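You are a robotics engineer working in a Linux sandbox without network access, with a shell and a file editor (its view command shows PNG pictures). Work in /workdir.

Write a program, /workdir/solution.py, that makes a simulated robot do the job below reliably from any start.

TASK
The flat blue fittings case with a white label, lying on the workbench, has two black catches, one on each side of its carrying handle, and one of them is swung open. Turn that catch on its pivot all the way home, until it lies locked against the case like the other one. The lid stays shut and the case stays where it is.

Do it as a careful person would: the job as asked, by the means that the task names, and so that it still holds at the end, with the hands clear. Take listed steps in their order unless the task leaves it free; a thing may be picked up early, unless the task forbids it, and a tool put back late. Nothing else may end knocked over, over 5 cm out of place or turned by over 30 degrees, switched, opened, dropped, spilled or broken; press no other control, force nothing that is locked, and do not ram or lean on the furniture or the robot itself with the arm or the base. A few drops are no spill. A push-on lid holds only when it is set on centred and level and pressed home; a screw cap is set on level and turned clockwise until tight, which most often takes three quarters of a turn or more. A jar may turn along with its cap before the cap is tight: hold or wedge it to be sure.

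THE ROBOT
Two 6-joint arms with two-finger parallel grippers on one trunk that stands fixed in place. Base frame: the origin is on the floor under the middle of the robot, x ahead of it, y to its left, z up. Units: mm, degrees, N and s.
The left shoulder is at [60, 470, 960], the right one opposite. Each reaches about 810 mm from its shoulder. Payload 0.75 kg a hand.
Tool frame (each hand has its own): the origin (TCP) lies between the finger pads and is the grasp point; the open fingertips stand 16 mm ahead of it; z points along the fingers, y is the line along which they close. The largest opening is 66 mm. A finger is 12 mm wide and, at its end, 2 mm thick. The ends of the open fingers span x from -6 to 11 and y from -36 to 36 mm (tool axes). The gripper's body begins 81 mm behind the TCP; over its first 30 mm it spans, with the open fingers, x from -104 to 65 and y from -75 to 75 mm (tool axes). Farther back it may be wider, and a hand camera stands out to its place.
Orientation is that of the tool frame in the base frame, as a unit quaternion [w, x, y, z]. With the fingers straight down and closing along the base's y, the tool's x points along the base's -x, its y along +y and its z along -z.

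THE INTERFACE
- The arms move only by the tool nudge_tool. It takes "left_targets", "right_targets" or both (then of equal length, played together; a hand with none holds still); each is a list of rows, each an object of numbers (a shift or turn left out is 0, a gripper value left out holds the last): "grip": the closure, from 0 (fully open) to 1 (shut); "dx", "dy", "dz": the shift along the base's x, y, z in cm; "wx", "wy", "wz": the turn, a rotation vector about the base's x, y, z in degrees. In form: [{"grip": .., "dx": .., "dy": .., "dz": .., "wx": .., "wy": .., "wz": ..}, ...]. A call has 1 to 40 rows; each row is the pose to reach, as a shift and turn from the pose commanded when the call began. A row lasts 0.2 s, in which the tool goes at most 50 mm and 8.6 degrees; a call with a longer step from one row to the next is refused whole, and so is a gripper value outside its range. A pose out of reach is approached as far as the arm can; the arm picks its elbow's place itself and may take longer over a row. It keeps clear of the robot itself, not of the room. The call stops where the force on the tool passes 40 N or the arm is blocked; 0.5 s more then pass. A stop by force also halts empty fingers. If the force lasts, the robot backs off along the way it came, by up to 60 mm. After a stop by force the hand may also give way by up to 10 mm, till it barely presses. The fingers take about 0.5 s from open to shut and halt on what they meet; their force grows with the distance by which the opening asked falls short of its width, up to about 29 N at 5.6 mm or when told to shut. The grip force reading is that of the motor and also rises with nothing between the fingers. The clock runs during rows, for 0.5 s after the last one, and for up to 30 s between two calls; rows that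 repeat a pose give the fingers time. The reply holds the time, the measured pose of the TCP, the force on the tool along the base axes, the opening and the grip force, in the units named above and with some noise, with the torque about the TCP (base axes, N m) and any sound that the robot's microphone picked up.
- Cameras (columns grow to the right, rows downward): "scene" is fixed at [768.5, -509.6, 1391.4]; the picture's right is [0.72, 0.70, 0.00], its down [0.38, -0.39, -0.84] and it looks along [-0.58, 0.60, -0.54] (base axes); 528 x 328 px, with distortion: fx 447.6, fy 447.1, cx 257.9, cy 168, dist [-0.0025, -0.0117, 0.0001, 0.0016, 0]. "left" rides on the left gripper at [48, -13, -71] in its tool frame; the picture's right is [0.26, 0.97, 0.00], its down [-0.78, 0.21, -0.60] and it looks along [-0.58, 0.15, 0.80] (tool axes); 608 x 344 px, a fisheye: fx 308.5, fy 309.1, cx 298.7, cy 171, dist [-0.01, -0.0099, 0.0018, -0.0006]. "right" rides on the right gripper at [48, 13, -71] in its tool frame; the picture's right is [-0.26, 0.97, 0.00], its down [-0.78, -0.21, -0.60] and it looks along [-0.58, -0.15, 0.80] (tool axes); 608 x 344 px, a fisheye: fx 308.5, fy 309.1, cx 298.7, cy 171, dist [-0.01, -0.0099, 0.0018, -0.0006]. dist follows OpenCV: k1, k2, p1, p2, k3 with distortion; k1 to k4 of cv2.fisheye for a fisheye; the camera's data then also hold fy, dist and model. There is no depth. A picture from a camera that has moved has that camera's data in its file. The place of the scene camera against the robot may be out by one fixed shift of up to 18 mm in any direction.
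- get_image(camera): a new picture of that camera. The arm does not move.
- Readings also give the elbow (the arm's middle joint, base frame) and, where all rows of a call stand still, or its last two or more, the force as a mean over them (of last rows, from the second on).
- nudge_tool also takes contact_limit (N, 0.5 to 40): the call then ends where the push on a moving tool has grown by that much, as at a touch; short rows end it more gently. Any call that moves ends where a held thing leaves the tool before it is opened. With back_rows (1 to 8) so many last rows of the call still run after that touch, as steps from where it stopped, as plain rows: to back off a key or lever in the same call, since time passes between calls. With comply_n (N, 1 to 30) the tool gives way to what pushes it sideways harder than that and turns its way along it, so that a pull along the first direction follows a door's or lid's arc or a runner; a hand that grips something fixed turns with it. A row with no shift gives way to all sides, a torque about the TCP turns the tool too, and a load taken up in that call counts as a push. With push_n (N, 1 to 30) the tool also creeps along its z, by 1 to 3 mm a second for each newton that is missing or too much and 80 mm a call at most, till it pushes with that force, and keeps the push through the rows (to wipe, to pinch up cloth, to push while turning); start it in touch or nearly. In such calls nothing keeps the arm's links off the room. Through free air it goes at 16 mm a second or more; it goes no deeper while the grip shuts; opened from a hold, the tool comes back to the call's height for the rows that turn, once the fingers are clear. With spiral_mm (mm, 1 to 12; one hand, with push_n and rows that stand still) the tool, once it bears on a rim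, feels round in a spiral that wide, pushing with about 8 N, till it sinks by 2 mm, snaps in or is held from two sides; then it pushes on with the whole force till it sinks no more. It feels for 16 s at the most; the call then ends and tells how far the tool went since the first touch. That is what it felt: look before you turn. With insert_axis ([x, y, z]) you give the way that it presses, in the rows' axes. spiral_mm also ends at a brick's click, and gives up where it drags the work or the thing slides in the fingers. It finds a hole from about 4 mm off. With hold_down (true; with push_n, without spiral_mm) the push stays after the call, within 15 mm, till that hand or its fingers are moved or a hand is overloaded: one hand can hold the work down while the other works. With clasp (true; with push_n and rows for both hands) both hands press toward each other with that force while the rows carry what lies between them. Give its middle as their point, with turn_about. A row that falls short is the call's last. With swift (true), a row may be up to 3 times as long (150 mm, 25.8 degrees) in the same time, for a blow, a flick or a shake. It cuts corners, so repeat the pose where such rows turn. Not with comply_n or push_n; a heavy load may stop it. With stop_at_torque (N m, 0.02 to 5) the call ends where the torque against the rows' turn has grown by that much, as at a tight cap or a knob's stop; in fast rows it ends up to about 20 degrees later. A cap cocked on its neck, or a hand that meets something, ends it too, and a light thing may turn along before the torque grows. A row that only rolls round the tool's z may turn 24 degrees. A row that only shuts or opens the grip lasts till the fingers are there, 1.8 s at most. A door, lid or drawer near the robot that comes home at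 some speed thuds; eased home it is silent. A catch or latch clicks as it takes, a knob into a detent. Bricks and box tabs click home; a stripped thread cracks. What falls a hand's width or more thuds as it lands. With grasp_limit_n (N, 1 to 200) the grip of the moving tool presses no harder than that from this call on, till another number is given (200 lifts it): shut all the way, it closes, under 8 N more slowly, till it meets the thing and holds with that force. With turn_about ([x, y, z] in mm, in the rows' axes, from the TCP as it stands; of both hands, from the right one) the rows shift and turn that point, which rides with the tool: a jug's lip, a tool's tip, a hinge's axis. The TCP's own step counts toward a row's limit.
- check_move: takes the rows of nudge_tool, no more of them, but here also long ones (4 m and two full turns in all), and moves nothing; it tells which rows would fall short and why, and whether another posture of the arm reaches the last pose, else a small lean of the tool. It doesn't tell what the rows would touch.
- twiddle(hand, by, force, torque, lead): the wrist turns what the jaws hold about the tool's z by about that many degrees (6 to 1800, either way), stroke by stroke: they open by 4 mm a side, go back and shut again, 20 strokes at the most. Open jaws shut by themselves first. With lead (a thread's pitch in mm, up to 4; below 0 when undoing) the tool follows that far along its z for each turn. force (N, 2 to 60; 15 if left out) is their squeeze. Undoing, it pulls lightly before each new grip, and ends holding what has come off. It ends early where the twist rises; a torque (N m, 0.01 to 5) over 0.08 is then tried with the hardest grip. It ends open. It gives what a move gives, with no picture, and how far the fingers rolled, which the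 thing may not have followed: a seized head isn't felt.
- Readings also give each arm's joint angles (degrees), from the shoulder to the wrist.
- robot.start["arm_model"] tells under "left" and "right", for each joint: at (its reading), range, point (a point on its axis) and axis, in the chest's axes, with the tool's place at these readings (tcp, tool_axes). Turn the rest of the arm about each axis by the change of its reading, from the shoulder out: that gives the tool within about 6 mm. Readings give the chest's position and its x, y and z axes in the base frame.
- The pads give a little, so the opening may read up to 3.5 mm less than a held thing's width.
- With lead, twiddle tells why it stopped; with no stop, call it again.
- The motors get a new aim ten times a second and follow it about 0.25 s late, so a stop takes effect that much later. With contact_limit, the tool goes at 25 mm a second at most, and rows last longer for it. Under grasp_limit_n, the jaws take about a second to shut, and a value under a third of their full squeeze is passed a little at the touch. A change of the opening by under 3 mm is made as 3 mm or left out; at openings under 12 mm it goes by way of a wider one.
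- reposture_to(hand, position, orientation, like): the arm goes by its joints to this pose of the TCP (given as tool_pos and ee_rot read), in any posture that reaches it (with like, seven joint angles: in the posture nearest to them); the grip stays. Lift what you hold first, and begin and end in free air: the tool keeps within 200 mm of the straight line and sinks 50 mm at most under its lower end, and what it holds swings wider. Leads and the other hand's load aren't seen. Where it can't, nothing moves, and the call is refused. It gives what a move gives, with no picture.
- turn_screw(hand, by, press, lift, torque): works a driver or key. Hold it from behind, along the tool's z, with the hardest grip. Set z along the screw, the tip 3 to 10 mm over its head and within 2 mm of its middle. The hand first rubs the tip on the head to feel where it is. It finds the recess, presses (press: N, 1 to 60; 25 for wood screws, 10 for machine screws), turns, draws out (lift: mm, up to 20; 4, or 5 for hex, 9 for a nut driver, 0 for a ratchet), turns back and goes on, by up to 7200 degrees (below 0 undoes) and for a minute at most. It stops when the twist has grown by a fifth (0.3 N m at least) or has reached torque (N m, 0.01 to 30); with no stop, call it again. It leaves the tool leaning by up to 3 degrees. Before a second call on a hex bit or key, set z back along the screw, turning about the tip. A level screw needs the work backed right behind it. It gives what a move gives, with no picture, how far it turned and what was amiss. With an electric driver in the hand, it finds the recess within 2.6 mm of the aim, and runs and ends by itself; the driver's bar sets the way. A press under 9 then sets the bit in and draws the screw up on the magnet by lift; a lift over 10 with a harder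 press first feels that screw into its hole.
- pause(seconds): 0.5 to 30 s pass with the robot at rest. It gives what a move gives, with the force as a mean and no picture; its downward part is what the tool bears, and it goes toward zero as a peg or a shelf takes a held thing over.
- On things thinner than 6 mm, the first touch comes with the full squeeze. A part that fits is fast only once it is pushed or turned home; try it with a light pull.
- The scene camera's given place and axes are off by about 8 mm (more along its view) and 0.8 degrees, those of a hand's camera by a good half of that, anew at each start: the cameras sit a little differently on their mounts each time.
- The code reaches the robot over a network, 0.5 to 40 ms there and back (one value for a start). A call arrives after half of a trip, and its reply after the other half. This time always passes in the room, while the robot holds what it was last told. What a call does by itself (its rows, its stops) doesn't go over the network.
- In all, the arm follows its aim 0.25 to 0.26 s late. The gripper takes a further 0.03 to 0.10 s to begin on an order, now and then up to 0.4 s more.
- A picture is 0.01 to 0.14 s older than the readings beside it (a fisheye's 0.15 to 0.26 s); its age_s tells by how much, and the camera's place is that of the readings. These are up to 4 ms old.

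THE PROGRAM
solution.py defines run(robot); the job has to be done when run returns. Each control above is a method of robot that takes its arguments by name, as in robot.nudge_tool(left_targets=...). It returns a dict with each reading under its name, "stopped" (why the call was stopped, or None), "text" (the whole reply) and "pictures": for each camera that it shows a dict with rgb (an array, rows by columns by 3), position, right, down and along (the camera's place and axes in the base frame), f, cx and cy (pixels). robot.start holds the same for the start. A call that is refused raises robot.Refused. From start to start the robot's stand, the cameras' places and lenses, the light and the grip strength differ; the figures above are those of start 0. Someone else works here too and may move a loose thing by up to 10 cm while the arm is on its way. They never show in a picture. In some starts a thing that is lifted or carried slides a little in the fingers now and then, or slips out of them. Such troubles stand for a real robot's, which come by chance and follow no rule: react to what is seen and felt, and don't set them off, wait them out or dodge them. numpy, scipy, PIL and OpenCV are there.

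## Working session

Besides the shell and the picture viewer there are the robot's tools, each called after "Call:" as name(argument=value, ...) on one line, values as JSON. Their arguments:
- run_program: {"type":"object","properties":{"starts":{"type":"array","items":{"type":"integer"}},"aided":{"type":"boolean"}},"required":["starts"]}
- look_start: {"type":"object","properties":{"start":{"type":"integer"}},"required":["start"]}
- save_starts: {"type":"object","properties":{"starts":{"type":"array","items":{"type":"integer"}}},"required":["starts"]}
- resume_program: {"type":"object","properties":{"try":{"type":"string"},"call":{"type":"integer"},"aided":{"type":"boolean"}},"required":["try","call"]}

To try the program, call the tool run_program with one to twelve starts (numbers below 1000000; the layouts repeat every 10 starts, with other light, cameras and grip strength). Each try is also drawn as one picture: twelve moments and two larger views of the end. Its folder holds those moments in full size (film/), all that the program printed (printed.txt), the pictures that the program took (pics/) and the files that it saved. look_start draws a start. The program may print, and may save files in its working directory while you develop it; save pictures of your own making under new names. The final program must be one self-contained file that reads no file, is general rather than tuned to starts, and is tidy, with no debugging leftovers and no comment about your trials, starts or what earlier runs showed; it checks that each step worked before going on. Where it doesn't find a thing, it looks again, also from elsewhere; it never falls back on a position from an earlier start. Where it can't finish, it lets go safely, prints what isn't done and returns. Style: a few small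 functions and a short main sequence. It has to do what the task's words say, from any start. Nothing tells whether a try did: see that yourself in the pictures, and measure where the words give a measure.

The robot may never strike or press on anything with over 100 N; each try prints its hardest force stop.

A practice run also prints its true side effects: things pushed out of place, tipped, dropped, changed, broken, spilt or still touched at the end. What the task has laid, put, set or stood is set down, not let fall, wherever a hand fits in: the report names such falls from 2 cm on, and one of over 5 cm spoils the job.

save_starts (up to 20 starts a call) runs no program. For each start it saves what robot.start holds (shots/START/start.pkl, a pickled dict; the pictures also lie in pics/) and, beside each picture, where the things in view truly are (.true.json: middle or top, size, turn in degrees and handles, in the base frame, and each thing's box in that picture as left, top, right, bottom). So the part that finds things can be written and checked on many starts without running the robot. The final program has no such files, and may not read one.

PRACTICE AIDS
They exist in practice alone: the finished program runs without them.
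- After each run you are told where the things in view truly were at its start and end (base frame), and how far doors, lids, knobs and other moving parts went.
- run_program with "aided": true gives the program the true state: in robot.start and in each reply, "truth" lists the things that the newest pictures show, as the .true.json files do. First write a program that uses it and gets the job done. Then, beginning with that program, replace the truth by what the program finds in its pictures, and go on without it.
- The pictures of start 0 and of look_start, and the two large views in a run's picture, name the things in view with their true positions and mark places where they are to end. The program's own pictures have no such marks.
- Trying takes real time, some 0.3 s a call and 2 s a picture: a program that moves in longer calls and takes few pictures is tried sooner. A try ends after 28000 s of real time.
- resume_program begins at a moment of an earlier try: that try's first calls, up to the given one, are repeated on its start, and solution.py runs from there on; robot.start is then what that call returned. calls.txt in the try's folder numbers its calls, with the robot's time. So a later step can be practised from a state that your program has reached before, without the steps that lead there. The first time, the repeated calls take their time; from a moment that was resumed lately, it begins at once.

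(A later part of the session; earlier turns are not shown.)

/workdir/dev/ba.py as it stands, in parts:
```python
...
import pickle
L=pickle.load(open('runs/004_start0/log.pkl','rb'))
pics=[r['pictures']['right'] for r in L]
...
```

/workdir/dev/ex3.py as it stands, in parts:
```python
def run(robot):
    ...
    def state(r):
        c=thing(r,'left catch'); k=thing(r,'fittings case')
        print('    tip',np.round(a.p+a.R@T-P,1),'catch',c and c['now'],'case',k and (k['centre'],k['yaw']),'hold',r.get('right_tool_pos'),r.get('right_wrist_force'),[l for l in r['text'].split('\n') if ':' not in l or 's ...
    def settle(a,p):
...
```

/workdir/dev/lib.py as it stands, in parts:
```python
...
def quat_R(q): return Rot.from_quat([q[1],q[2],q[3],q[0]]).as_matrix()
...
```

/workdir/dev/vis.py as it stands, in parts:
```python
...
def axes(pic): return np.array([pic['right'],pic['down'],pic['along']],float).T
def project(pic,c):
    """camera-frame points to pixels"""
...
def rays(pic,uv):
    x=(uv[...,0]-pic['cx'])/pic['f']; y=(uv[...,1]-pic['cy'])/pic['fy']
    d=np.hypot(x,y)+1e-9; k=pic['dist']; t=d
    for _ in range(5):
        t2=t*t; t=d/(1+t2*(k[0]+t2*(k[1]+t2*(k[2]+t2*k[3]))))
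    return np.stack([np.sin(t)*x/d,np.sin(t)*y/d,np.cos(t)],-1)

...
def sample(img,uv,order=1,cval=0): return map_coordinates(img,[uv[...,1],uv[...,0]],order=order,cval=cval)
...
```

View /workdir/dev/a.png

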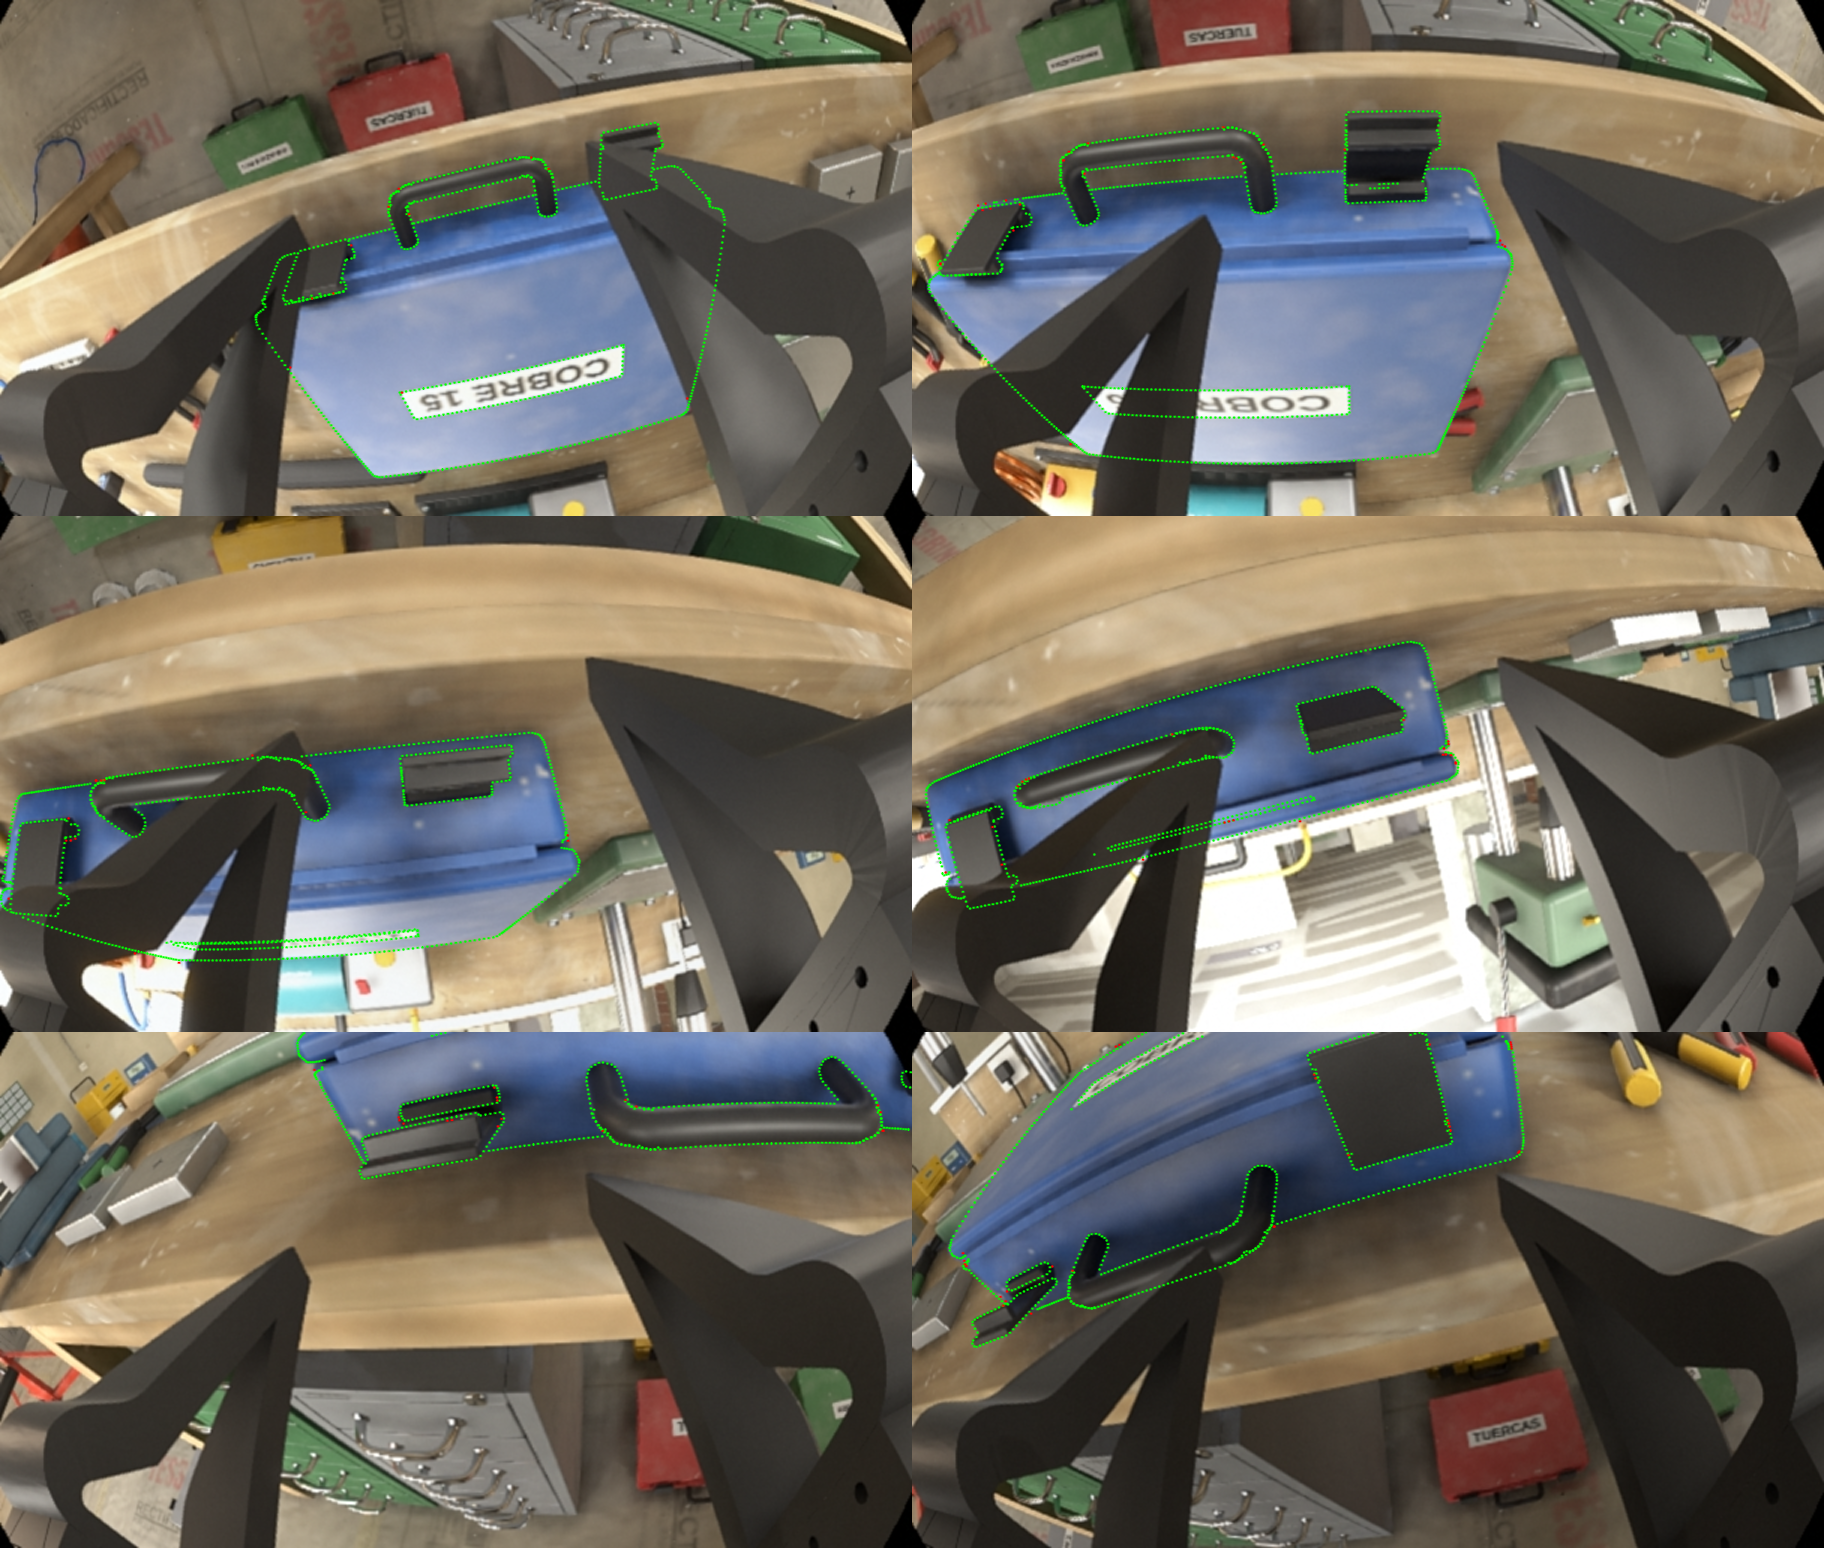

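```bash
cd /workdir; cat > dev/fing.py <<'E'
import sys; sys.path.insert(0,'dev')
from vis import *
from lib import quat_R
import pickle
ims=[]
for s in range(12):
    d=pickle.load(open(f'shots/{s}/start.pkl','rb'))
    row=[]
    for side in ('left','right'):
        p=d['pictures'][side]; Rt=quat_R(d[side+'_ee_rot']); tp=np.array(d[side+'_tool_pos'])
        print(s,side,np.round(Rt.T@(p['position']-tp),1),np.round(Rt.T@p['along'],2),p['f'],p['cx'],p['cy'])
        for sg in (-1,1):
            X=np.array([[-6,33*sg,16],[6,33*sg,16],[6,35*sg,16],[-6,35*sg,16]],float)
            uv=project(p,(X@Rt.T+tp-p['position'])@axes(p))
            c=uv.mean(0).round().astype(int)
            crop=p['rgb'][c[1]-36:c[1]+36,c[0]-36:c[0]+36,::-1]
            im=cv2.resize(crop,None,fx=3,fy=3,interpolation=cv2.INTER_CUBIC)
            cv2.polylines(im,[np.round((uv-c+36.5)*3).astype(np.int32)],True,(0,255,0),1)
            row.append(im)
    ims.append(np.hstack(row))
cv2.imwrite('dev/a.png',np.vstack([np.hstack(ims[i:i+2]) for i in range(0,12,2)]))
E
python3 dev/fing.py
```

```text
0 left [ 48.3 -11.8 -71.6] [-0.58  0.15  0.8 ] 308.5 298.7 171.0
0 right [ 48.3  13.1 -70.8] [-0.58 -0.15  0.8 ] 308.5 298.7 171.0
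1 left [ 47.4 -13.3 -71.7] [-0.58  0.15  0.8 ] 308.5 298.7 171.0
1 right [ 47.6  13.  -70.8] [-0.58 -0.16  0.8 ] 308.5 298.7 171.0
2 left [ 47.  -13.  -71.4] [-0.58  0.16  0.8 ] 308.5 298.7 171.0
2 right [ 47.   12.7 -69.6] [-0.58 -0.15  0.8 ] 308.5 298.7 171.0
3 left [ 47.5 -14.  -71.8] [-0.58  0.15  0.8 ] 308.5 298.7 171.0
3 right [ 47.8  12.8 -70.9] [-0.58 -0.15  0.8 ] 308.5 298.7 171.0
4 left [ 48.7 -13.1 -71.4] [-0.58  0.15  0.8 ] 308.5 298.7 171.0
4 right [ 48.1  12.6 -71. ] [-0.58 -0.15  0.8 ] 308.5 298.7 171.0
5 left [ 47.4 -12.6 -71.4] [-0.58  0.15  0.8 ] 308.5 298.7 171.0
5 right [ 47.7  12.8 -70.8] [-0.58 -0.15  0.8 ] 308.5 298.7 171.0
6 left [ 47.7 -11.9 -71.7] [-0.58  0.16  0.8 ] 308.5 298.7 171.0
6 right [ 48.3  12.9 -70.7] [-0.58 -0.15  0.8 ] 308.5 298.7 171.0
7 left [ 49.3 -12.9 -71.6] [-0.58  0.15  0.8 ] 308.5 298.7 171.0
7 right [ 48.4  12.1 -70.9] [-0.58 -0.15  0.8 ] 308.5 298.7 171.0
8 left [ 49.4 -12.3 -71.7] [-0.58  0.15  0.8 ] 308.5 298.7 171.0
8 right [ 50.8  13.4 -69.2] [-0.58 -0.16  0.8 ] 308.5 298.7 171.0
9 left [ 48.9 -12.7 -71.5] [-0.58  0.15  0.8 ] 308.5 298.7 171.0
9 right [ 48.4  12.6 -70.9] [-0.58 -0.15  0.8 ] 308.5 298.7 171.0
10 left [ 47.2 -12.5 -71.7] [-0.58  0.15  0.8 ] 308.5 298.7 171.0
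10 right [ 48.3  13.  -70.6] [-0.58 -0.15  0.8 ] 308.5 298.7 171.0
11 left [ 47.6 -13.7 -71.4] [-0.58  0.15  0.8 ] 308.5 298.7 171.0
11 right [ 47.7  12.4 -70.7] [-0.58 -0.15  0.8 ] 308.5 298.7 171.0
```

View /workdir/dev/a.png

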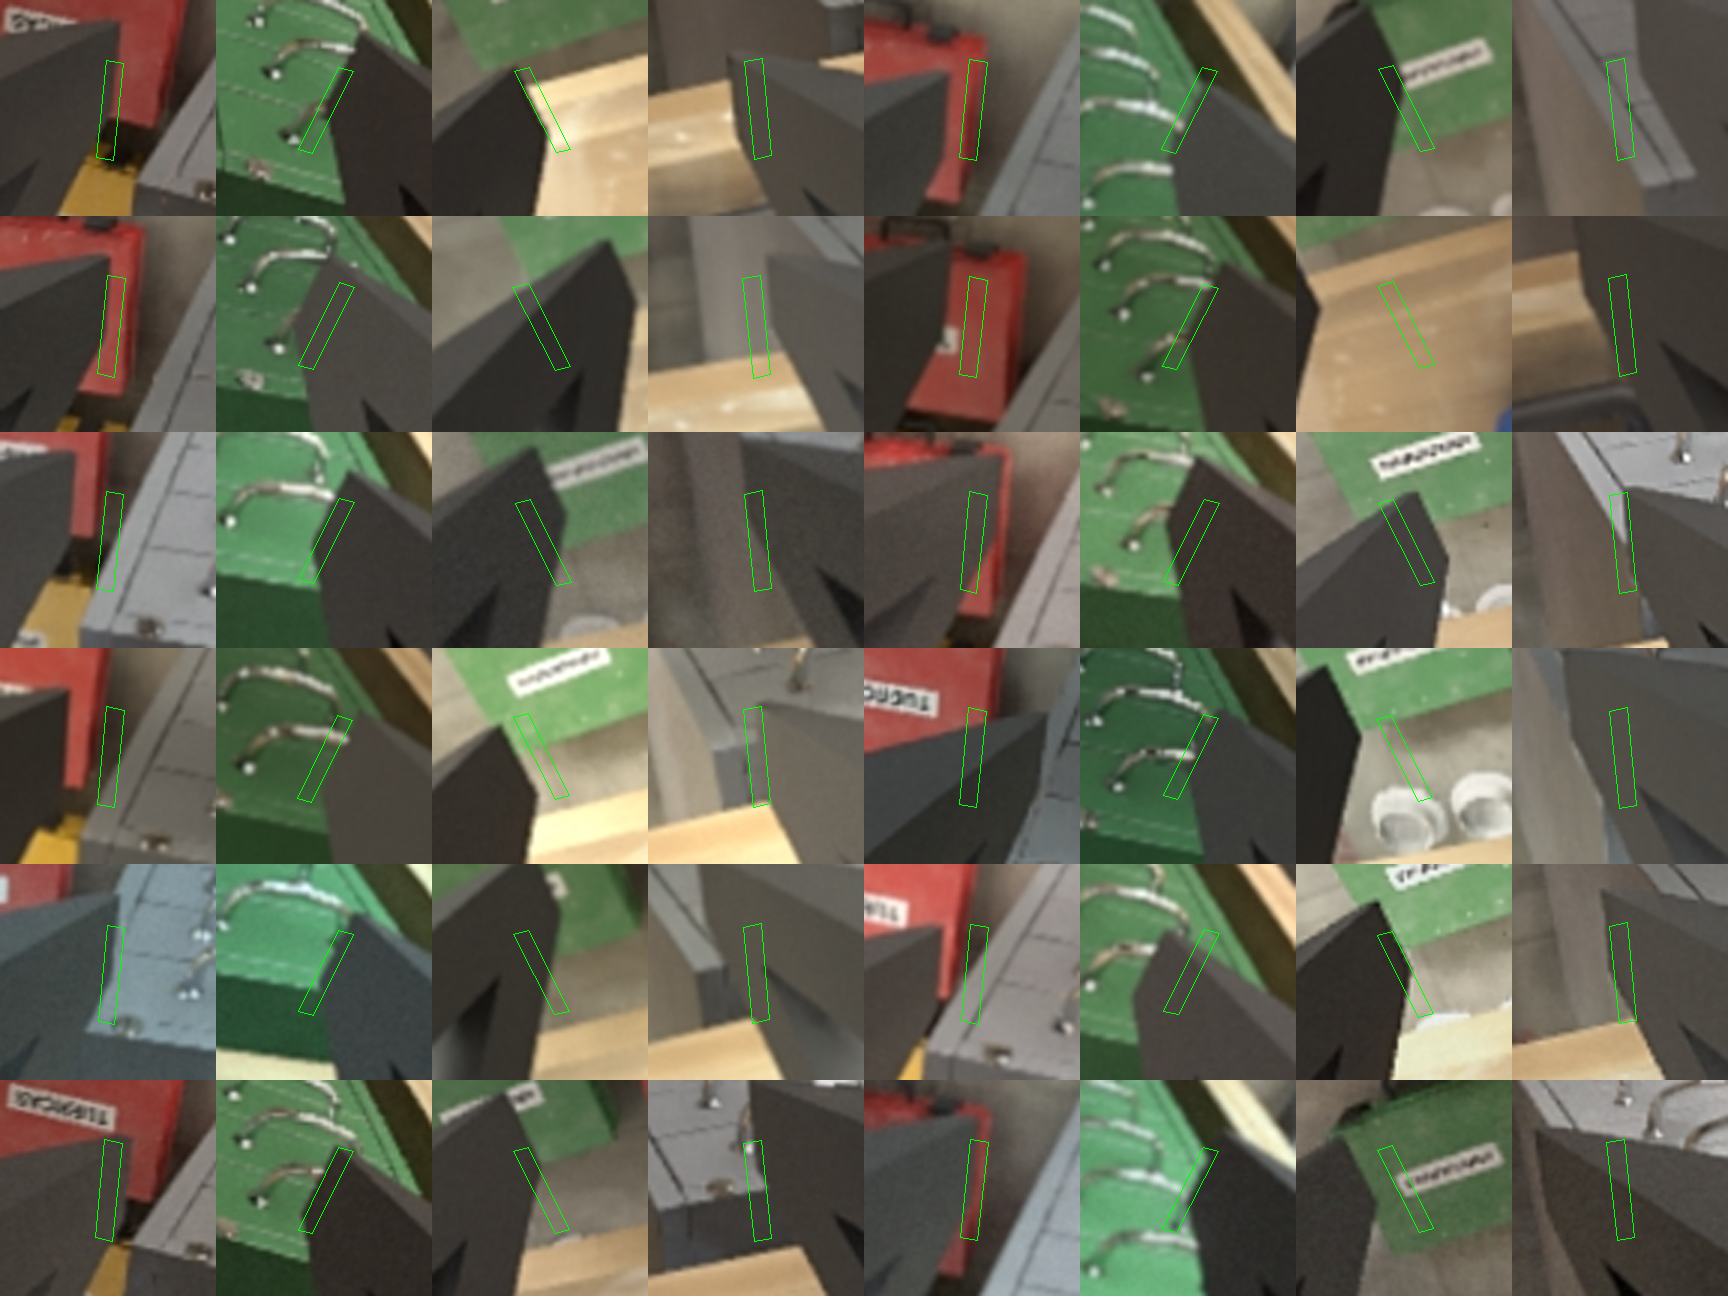

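```bash
cd /workdir; cat > dev/fing2.py <<'E'
import sys; sys.path.insert(0,'dev')
from vis import *
from lib import quat_R
import pickle
d=pickle.load(open('shots/0/start.pkl','rb'))
p=d['pictures']['right']; Rt=quat_R(d['right_ee_rot']); tp=np.array(d['right_tool_pos'])
C=Rt.T@axes(p); c=Rt.T@(p['position']-tp)
L=pickle.load(open('runs/004_start0/log.pkl','rb'))
ims=np.array([r['pictures']['right']['rgb'] for i,r in enumerate(L) if i!=8]).astype(np.float32)
g=np.mean([np.minimum(np.sqrt((cv2.Sobel(i,-1,1,0)**2+cv2.Sobel(i,-1,0,1)**2).sum(-1)),150) for i in ims],0)
im=cv2.resize((g*255/150).astype(np.uint8),None,fx=3,fy=3,interpolation=cv2.INTER_CUBIC)
im=cv2.cvtColor(im,cv2.COLOR_GRAY2BGR)
for x in range(0,608,50): cv2.line(im,(x*3+1,0),(x*3+1,1032),(0,120,0),1); cv2.putText(im,str(x),(x*3+3,14),0,.5,(0,255,255))
for y in range(0,344,50): cv2.line(im,(0,y*3+1),(1824,y*3+1),(0,120,0),1); cv2.putText(im,str(y),(3,y*3+14),0,.5,(0,255,255))
cv2.imwrite('dev/a.png',im)
def tri(a,b):
    ra,rb=rays(p,np.array(a,float))@C.T,rays(p,np.array(b,float))@C.T
    print(ra,rb)
    # same x,z; 66 apart in y
    A=np.array([[ra[0],-rb[0]],[ra[2],-rb[2]],[-ra[1],rb[1]]]); s=np.linalg.lstsq(A,[0,0,66],rcond=None)[0]
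    print(c+s[0]*ra,c+s[1]*rb)
tri((194,145),(393,95)); tri((206,166),(395,118))
E
python3 dev/fing2.py
```

```text
[-0.39304018 -0.44894483  0.80244041] [-0.42272898  0.19605835  0.88470616]
[  6.9428134  -34.12834647  13.5738038 ] [ 7.76512186 31.85903327 13.96951476]
[-0.46308208 -0.42942169  0.77529897] [-0.48816303  0.18673704  0.85244963]
[ -2.54136994 -34.04145199  14.26925912] [-0.96798874 31.90839982 15.18125559]
```

View /workdir/dev/a.png

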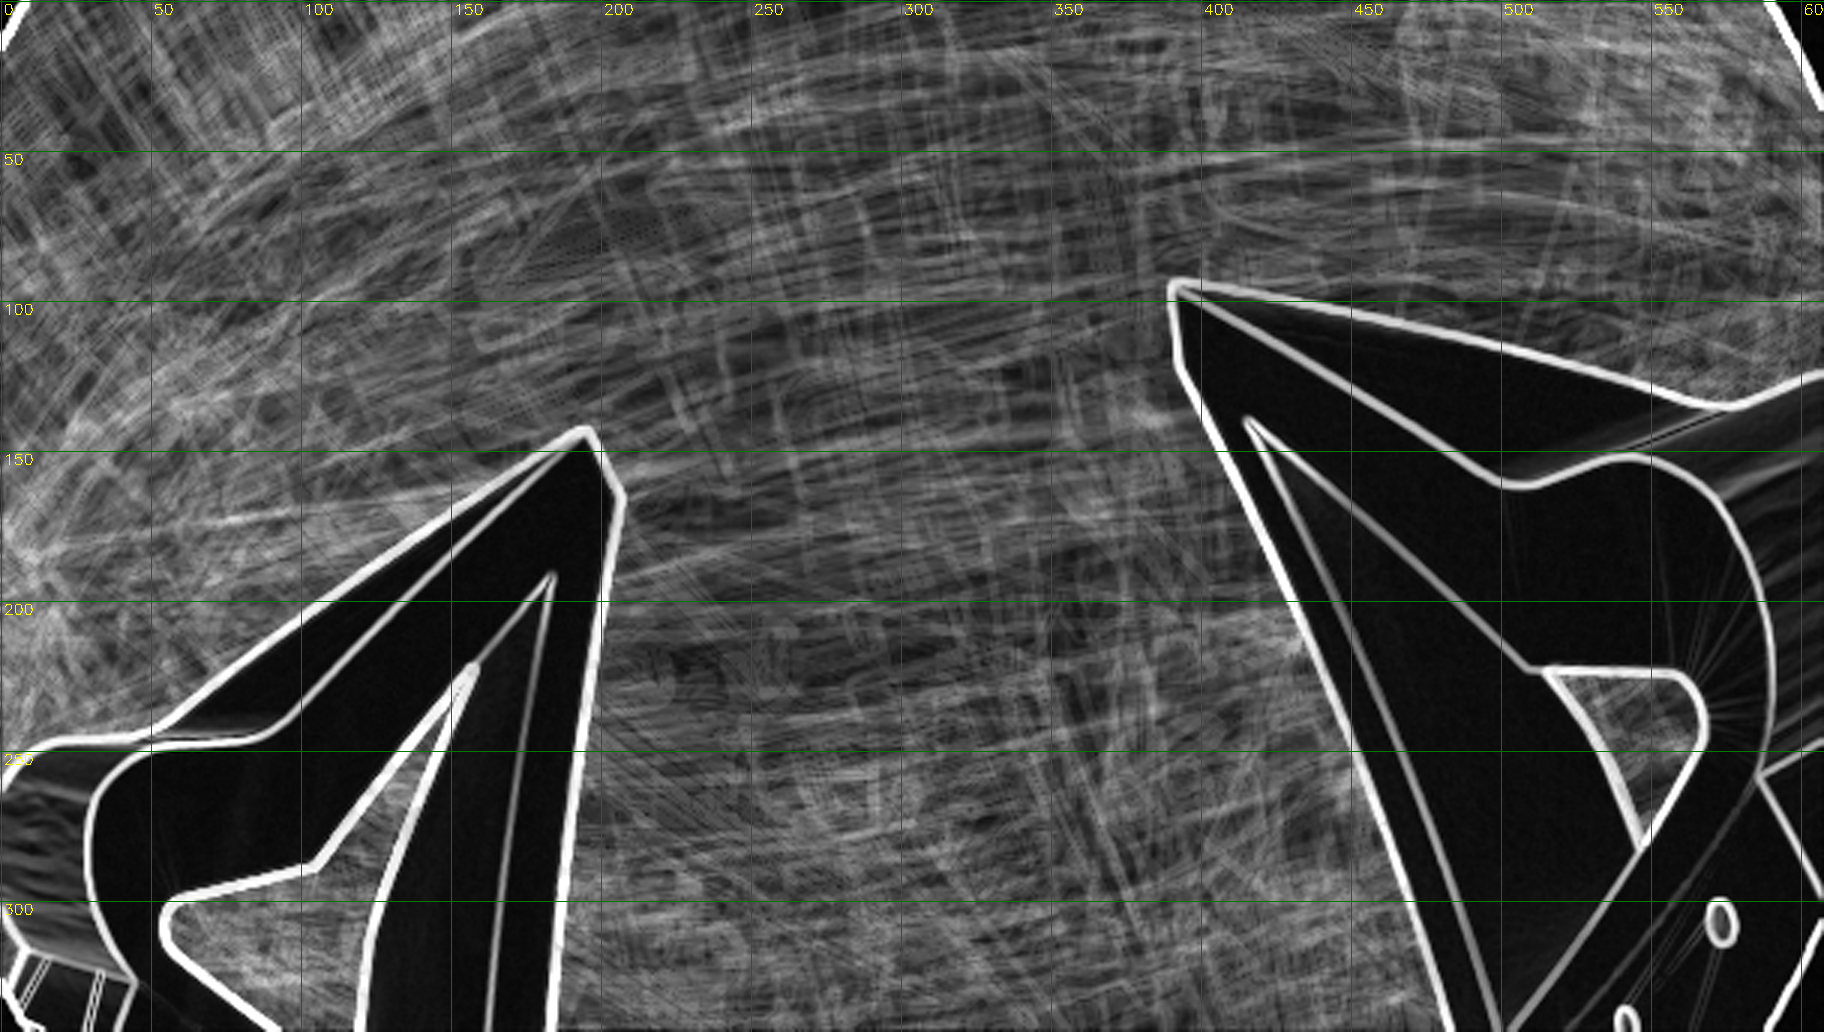

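```bash
cd /workdir; cat > dev/fing3.py <<'E'
import sys; sys.path.insert(0,'dev')
from vis import *
from lib import quat_R
import pickle
def grad(rgb):
    i=cv2.GaussianBlur(np.sqrt(rgb.astype(np.float32)),(0,0),1.0)
    return cv2.Sobel(i,-1,1,0)/8,cv2.Sobel(i,-1,0,1)/8
S=[]
for s in range(20):
    d=pickle.load(open(f'shots/{s}/start.pkl','rb'))
    for side in ('left','right'):
        p=d['pictures'][side]; Rt=quat_R(d[side+'_ee_rot']); tp=np.array(d[side+'_tool_pos'])
        S.append(dict(p=p,C=Rt.T@axes(p),c=Rt.T@(p['position']-tp),G=grad(p['rgb']),o=np.zeros(3)))
V=np.array([[20,50,-27],[8.5,34,15.5],[8.5,33,15.5],[-1,33,15.5],[-18,33,-40.]])
# first guess of the far ends from start 0
s0=S[1]
for uv,y in (((60,237),None),((560,133),None),((186,320),-34.1),((475,325),31.9)):
    r=rays(s0['p'],np.array(uv,float))@s0['C'].T
    print(uv,[np.round(s0['c']+r*(yy-s0['c'][1])/r[1],1) for yy in ([y] if y else np.sign(r[1])*np.array([40,45,50,55])-1.1)])
E
python3 dev/fing3.py
```

```text
(60, 237) [array([ 23.9, -41.1, -42. ]), array([ 21.7, -46.1, -39.3]), array([ 19.4, -51.1, -36.7]), array([ 17.2, -56.1, -34. ])]
(560, 133) [array([ 29.2,  38.9, -47.6]), array([ 25.6,  43.9, -43.1]), array([ 21.9,  48.9, -38.7]), array([ 18.2,  53.9, -34.2])]
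(186, 320) [array([-14.9, -34.1, -37.8])]
(475, 325) [array([ -8.1,  31.9, -51.6])]
```

```bash
cd /workdir; sed -i '/^V=np.array/,$d' dev/fing3.py; cat >> dev/fing3.py <<'E'
V=np.array([[17.5,54,-34],[8.2,34.5,15.5],[8.2,33,15.5],[-1.5,33,15.5],[-12,33,-40.]])
def pts(V):
    X=[];T=[]
    for (i,j,n) in ((0,1,20),(2,3,10),(3,4,20)):
        t=(np.arange(n)[:,None]+.5)/n
        X.append(V[i]*(1-t)+V[j]*t); T.append(np.tile(V[j]-V[i],(n,1)))
    X=np.vstack(X);T=np.vstack(T); M=np.array([1,-1,1])
    return np.vstack([X,X*M]),np.vstack([T,T*M])
def normals(s,X,T,o):
    uv=project(s['p'],(X-s['c']-o)@s['C']); t=project(s['p'],(X+.01*T-s['c']-o)@s['C'])-uv
    n=np.stack([t[:,1],-t[:,0]],1); return uv,n/np.linalg.norm(n,axis=1)[:,None]
def search(s,V):
    X,T=pts(V); o=np.zeros(3)
    for step,half in ((1.,15),(.25,5)):
        _,n=normals(s,X,T,o)
        g=np.arange(-half,half+1)*step; O=o+np.array(list(product(g,g,g)))
        uv=np.round(project(s['p'],(X-s['c']-O[:,None])@s['C'])).astype(int)
        u=np.clip(uv[...,0],0,607); v=np.clip(uv[...,1],0,343)
        e=np.linalg.norm(s['G'][0][v,u]*n[:,0,None]+s['G'][1][v,u]*n[:,1,None],axis=-1)
        sc=(e/(e+.4)).mean(1); o=O[sc.argmax()]
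    return o,sc.max()
for it in range(3):
    for s in S: s['o'],s['sc']=search(s,V)
    X,T=pts(V)
    for s in S:
        uv,n=normals(s,X,T,s['o']); r=np.arange(-4,4.1,.25); q=uv[:,None]+r[:,None]*n[:,None]
        e=np.linalg.norm([sample(s['G'][0][...,c],q)*n[:,:1]+sample(s['G'][1][...,c],q)*n[:,1:] for c in range(3)],axis=0)
        s['uv']=uv+r[e.argmax(1)][:,None]*n; s['n']=n; s['w']=(e.max(1)>.3)*1.
    free=[(0,0),(0,1),(1,0),(1,1),(1,2),(3,0),(3,2),(4,0)]
    def mk(x):
        W=V.copy()
        for k,(i,j) in enumerate(free): W[i,j]+=x[k]
        W[2,[0,2]]=W[1,[0,2]]
        return W
    def res(x):
        X,T=pts(mk(x)); out=[x[:8]*.2]; O=np.array([s['o'] for s in S])+x[8:].reshape(-1,3)
        for s,o in zip(S,O): out.append(((project(s['p'],(X-s['c']-o)@s['C'])-s['uv'])*s['n']).sum(1)*s['w'])
        out.append((O/4).ravel())
        return np.concatenate(out)
    r=least_squares(res,np.zeros(8+3*len(S)),loss='soft_l1',f_scale=.7,max_nfev=20); V=mk(r.x)
    print(np.round(V,1).tolist(),np.median(abs(r.fun)))
O=np.array([s['o'] for s in S]); print(np.round(O.mean(0),1),np.round(O.std(0),1)); print([(s['o'].tolist(),round(float(s['sc']),2)) for s in S])
ims=[]
for s in S[:18]:
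    im=s['p']['rgb'][...,::-1].copy(); uv,n=normals(s,*pts(V),search(s,V)[0])
    for q in uv: cv2.circle(im,tuple(np.round(q*16).astype(int)),16,(0,255,255),-1,cv2.LINE_AA,4)
    ims.append(im[50:])
cv2.imwrite('dev/a.png',np.vstack([np.hstack(ims[i:i+3]) for i in range(0,18,3)]))
E
time python3 dev/fing3.py
```

```text
[[19.9, 52.4, -34.0], [9.9, 32.3, 14.7], [9.9, 33.0, 14.7], [-0.5, 33.0, 14.5], [-11.1, 33.0, -40.0]] 0.6655729505498345
[[20.4, 52.2, -34.0], [10.2, 32.1, 15.0], [10.2, 33.0, 15.0], [-0.3, 33.0, 14.8], [-11.0, 33.0, -40.0]] 0.6607878239182099
[[20.6, 52.1, -34.0], [10.2, 32.1, 15.2], [10.2, 33.0, 15.2], [-0.2, 33.0, 15.0], [-11.0, 33.0, -40.0]] 0.6634461980154158
[-0.   0.9 -0.1] [3.5 3.3 5.1]
[([-2.0, 0.5, 1.25], 0.7), ([1.25, -0.5, 2.25], 0.63), ([2.25, 2.5, 5.0], 0.66), ([-5.5, -3.0, 2.75], 0.61), ([1.5, 2.0, -2.75], 0.63), ([6.5, -6.25, -12.75], 0.67), ([-2.75, 2.75, 5.25], 0.65), ([-9.25, 4.5, 7.5], 0.59), ([-3.0, 4.0, 5.25], 0.68), ([-0.75, -1.5, -5.25], 0.69), ([1.0, 0.25, -7.25], 0.69), ([4.25, -2.25, -3.0], 0.7), ([-2.25, 3.5, 9.0], 0.65), ([0.25, -0.75, 6.25], 0.64), ([5.75, -5.25, -9.0], 0.65), ([-4.75, 4.0, 0.0], 0.65), ([-0.25, 1.0, 0.5], 0.63), ([-0.75, 1.0, -14.25], 0.62), ([3.75, 5.25, 0.0], 0.7), ([-0.25, 0.0, -2.0], 0.67), ([3.0, 1.25, 0.5], 0.59), ([-4.0, -1.5, 0.25], 0.67), ([-0.75, 1.0, 2.5], 0.62), ([0.5, 5.0, -0.25], 0.6), ([1.0, 3.0, 1.75], 0.7), ([-3.0, -4.75, -2.75], 0.68), ([-0.75, 3.75, 0.25], 0.69), ([3.5, 1.0, -1.75], 0.69), ([-2.75, 8.25, 3.75], 0.74), ([-3.25, 1.25, 4.75], 0.71), ([3.25, 0.0, -3.25], 0.6), ([1.75, -2.25, 3.75], 0.59), ([0.0, 5.5, 2.5], 0.67), ([-6.5, -4.25, -3.0], 0.69), ([-0.25, 0.75, -4.0], 0.62), ([8.75, -1.5, -6.25], 0.68), ([-1.0, 0.0, 6.75], 0.61), ([-0.75, -3.75, -0.75], 0.7), ([3.0, 6.0, 2.5], 0.68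), ([2.25, 4.5, -1.25], 0.67)]
real	1m1.404s
user	1m2.382s
sys	0m7.788s
```

View /workdir/dev/a.png

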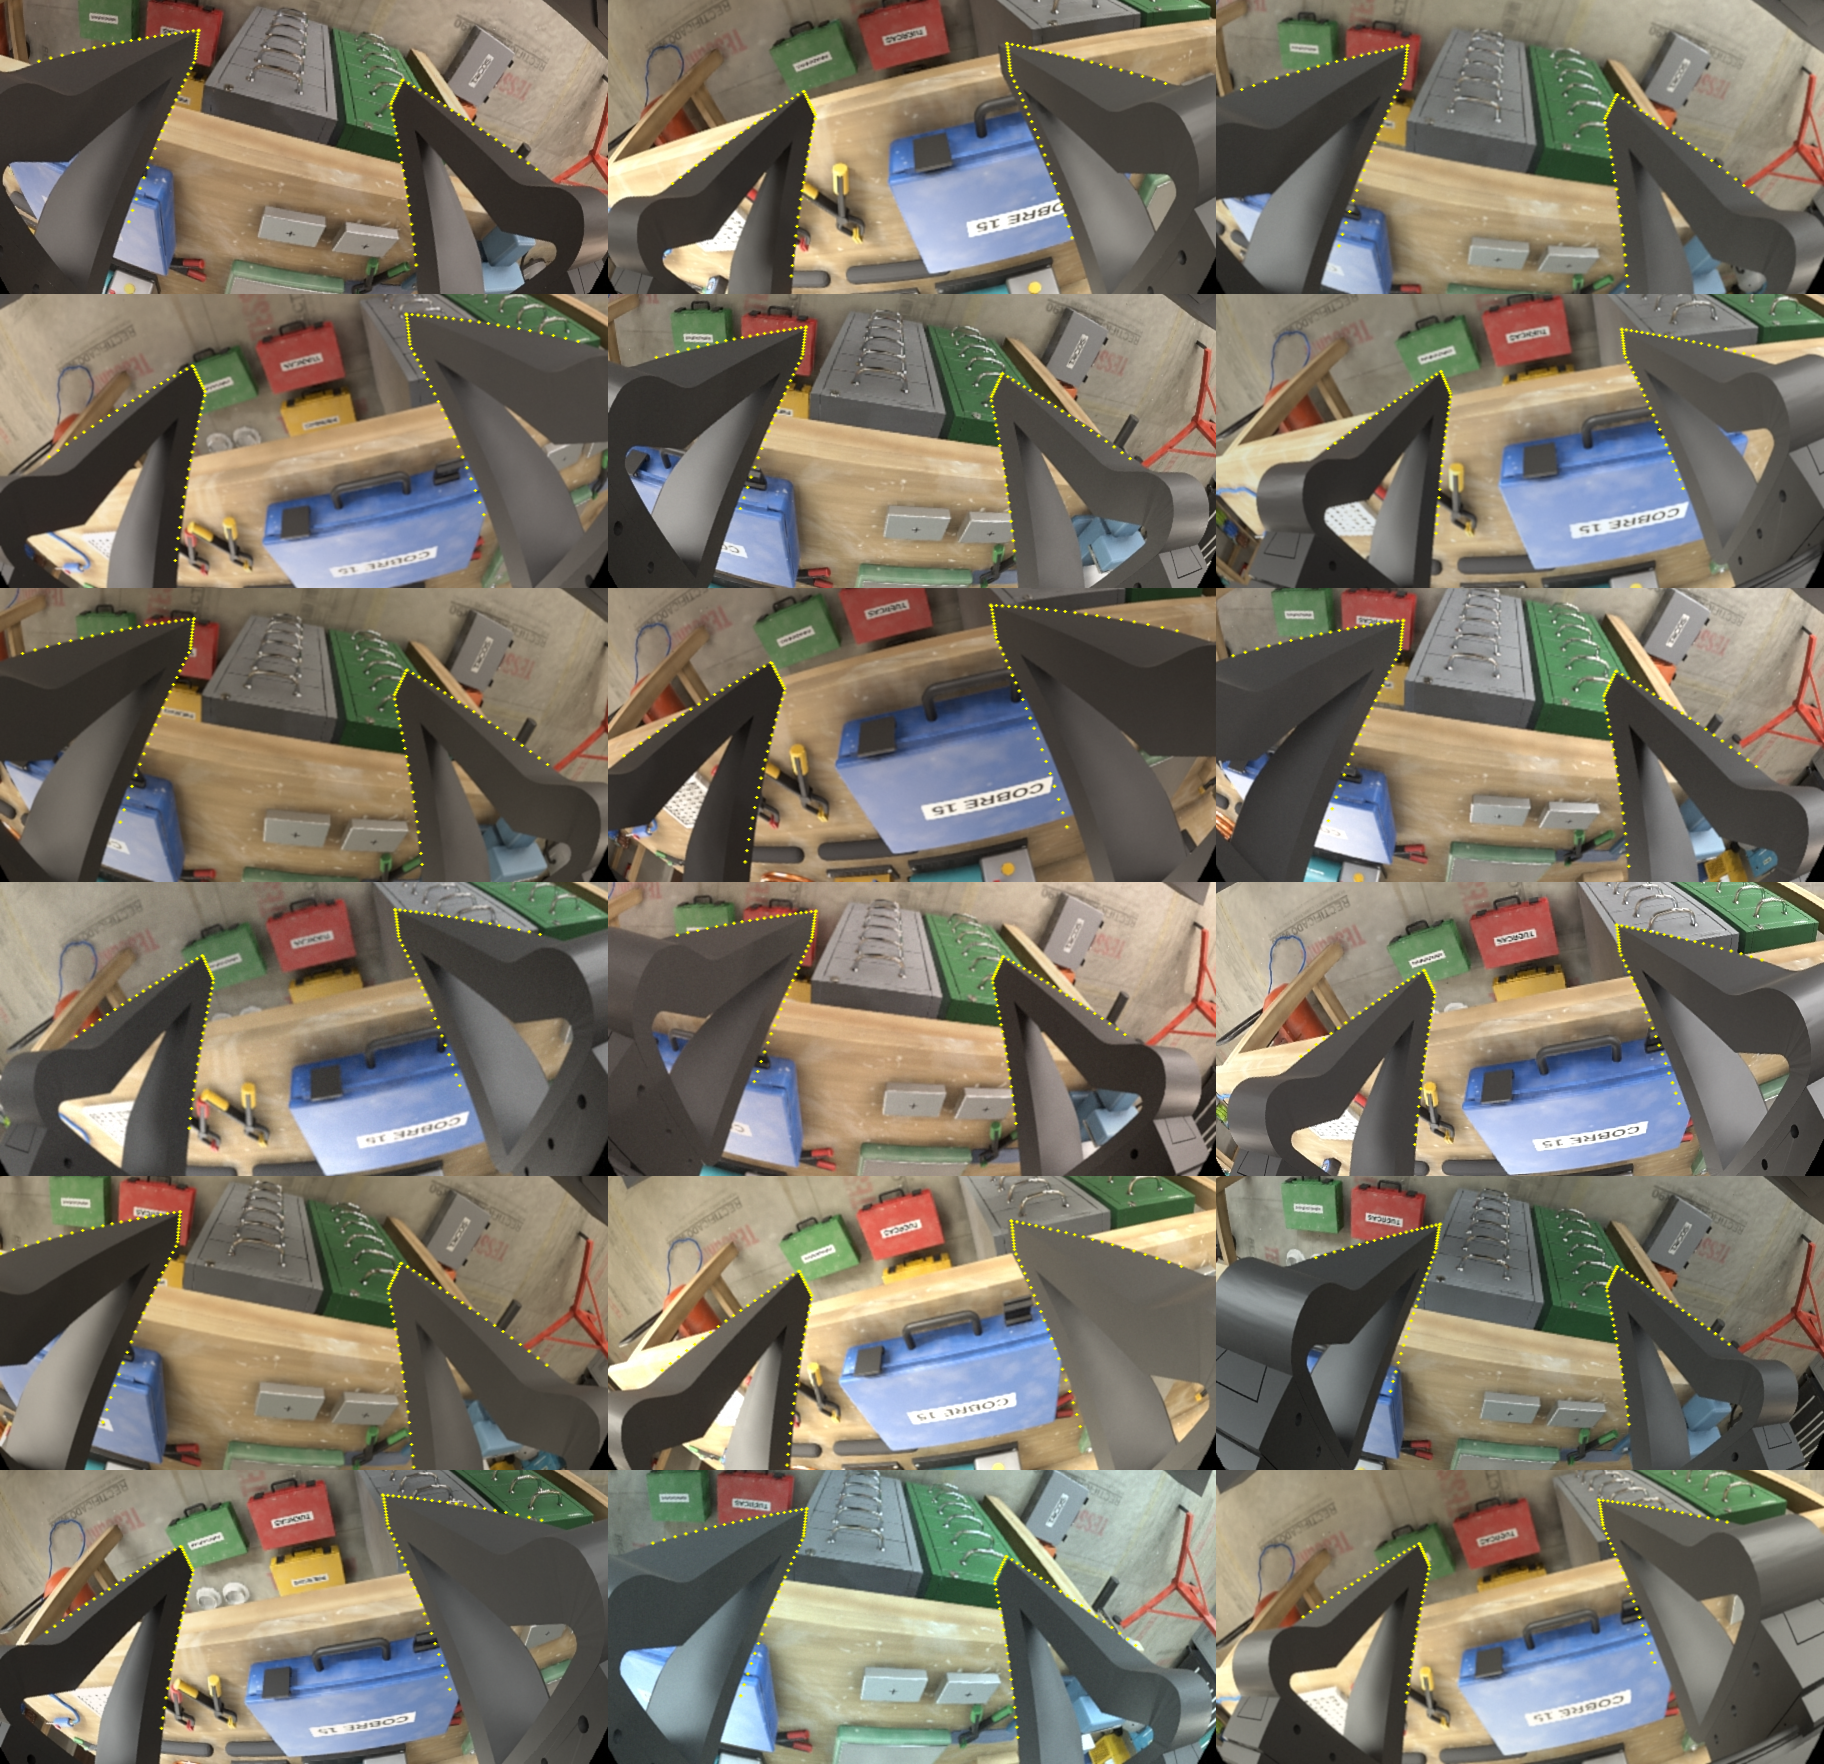

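```bash
cd /workdir; python3 - <<'E'
s=open('dev/fing3.py').read()
s=s.replace("V=np.array([[17.5,54,-34],[8.2,34.5,15.5],[8.2,33,15.5],[-1.5,33,15.5],[-12,33,-40.]])","V=np.array([[20.6,52,-34],[10.2,33,15.2],[10.2,32.5,15.2],[-.2,32.5,15],[-11,35,-40.]])")
s=s.replace("free=[(0,0),(0,1),(1,0),(1,1),(1,2),(3,0),(3,2),(4,0)]","free=[(0,0),(0,1),(1,0),(1,1),(1,2),(3,0),(3,2),(4,0),(4,1),(2,1),(3,1)]")
s=s.replace("x[:8]","x[:11]").replace("x[8:]","x[11:]").replace("zeros(8+","zeros(11+").replace("range(3):\n    for s in S: s['o']","range(4):\n    for s in S: s['o']")
open('dev/fing3.py','w').write(s)
E
time python3 dev/fing3.py
```

```text
[[21.0, 50.1, -34.0], [11.5, 31.8, 10.9], [11.5, 31.1, 10.9], [2.4, 30.8, 9.9], [-13.3, 34.9, -40.0]] 0.38537040900888575
[[21.3, 48.8, -34.0], [12.5, 31.8, 7.9], [12.5, 30.2, 7.9], [3.8, 29.9, 7.4], [-13.0, 34.5, -40.0]] 0.3903138925718075
[[21.7, 47.6, -34.0], [13.2, 31.1, 6.3], [13.2, 29.6, 6.3], [4.6, 29.4, 5.8], [-11.6, 33.8, -40.0]] 0.38726962082277955
[[21.9, 47.3, -34.0], [13.6, 30.7, 5.9], [13.6, 29.3, 5.9], [5.0, 29.1, 5.4], [-11.1, 33.5, -40.0]] 0.38986306841359697
[-0.1  0.8 -0.3] [3.4 3.5 4.6]
[([-2.0, 1.25, 1.0], 0.74), ([1.75, -0.25, -0.25], 0.73), ([1.75, 3.25, 5.5], 0.71), ([-5.25, -3.75, 2.75], 0.68), ([1.25, 3.0, -2.25], 0.67), ([6.0, -6.5, -12.0], 0.7), ([-2.75, 3.5, 5.25], 0.7), ([-9.0, 2.75, 7.75], 0.73), ([-3.0, 4.75, 5.0], 0.74), ([-1.0, -2.25, -4.5], 0.73), ([0.75, 1.25, -6.0], 0.73), ([3.75, -3.25, -2.5], 0.77), ([-2.25, 4.0, 8.75], 0.72), ([0.25, -1.5, 5.25], 0.69), ([5.0, -3.75, -7.75], 0.74), ([-4.75, 3.0, 0.5], 0.7), ([-0.75, 1.75, 1.0], 0.71), ([-1.25, 0.0, -12.5], 0.71), ([3.5, 5.75, -0.25], 0.76), ([-0.5, -1.0, -1.25], 0.75), ([3.75, 1.0, -2.75], 0.7), ([-4.0, -2.25, 0.25], 0.75), ([-0.75, 1.75, 2.25],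 0.67), ([1.25, 4.75, -3.25], 0.75), ([1.0, 3.5, 1.25], 0.75), ([-3.0, -5.5, -2.25], 0.74), ([-0.75, 4.5, 0.25], 0.74), ([3.0, 0.0, -1.75], 0.73), ([-2.5, 8.5, 3.0], 0.75), ([-3.25, 0.25, 4.5], 0.77), ([3.25, 0.5, -4.25], 0.69), ([2.0, -2.5, 1.75], 0.64), ([0.0, 5.75, 2.25], 0.71), ([-6.5, -5.0, -2.25], 0.73), ([-0.25, 1.75, -3.25], 0.7), ([7.75, -2.25, -5.0], 0.73), ([-0.75, 0.25, 5.0], 0.73), ([-0.75, -4.25, -1.0], 0.76), ([2.75, 6.25, 2.0], 0.73), ([1.75, 3.0, -0.5], 0.79)]
real	1m17.981s
user	1m17.578s
sys	0m10.555s
```

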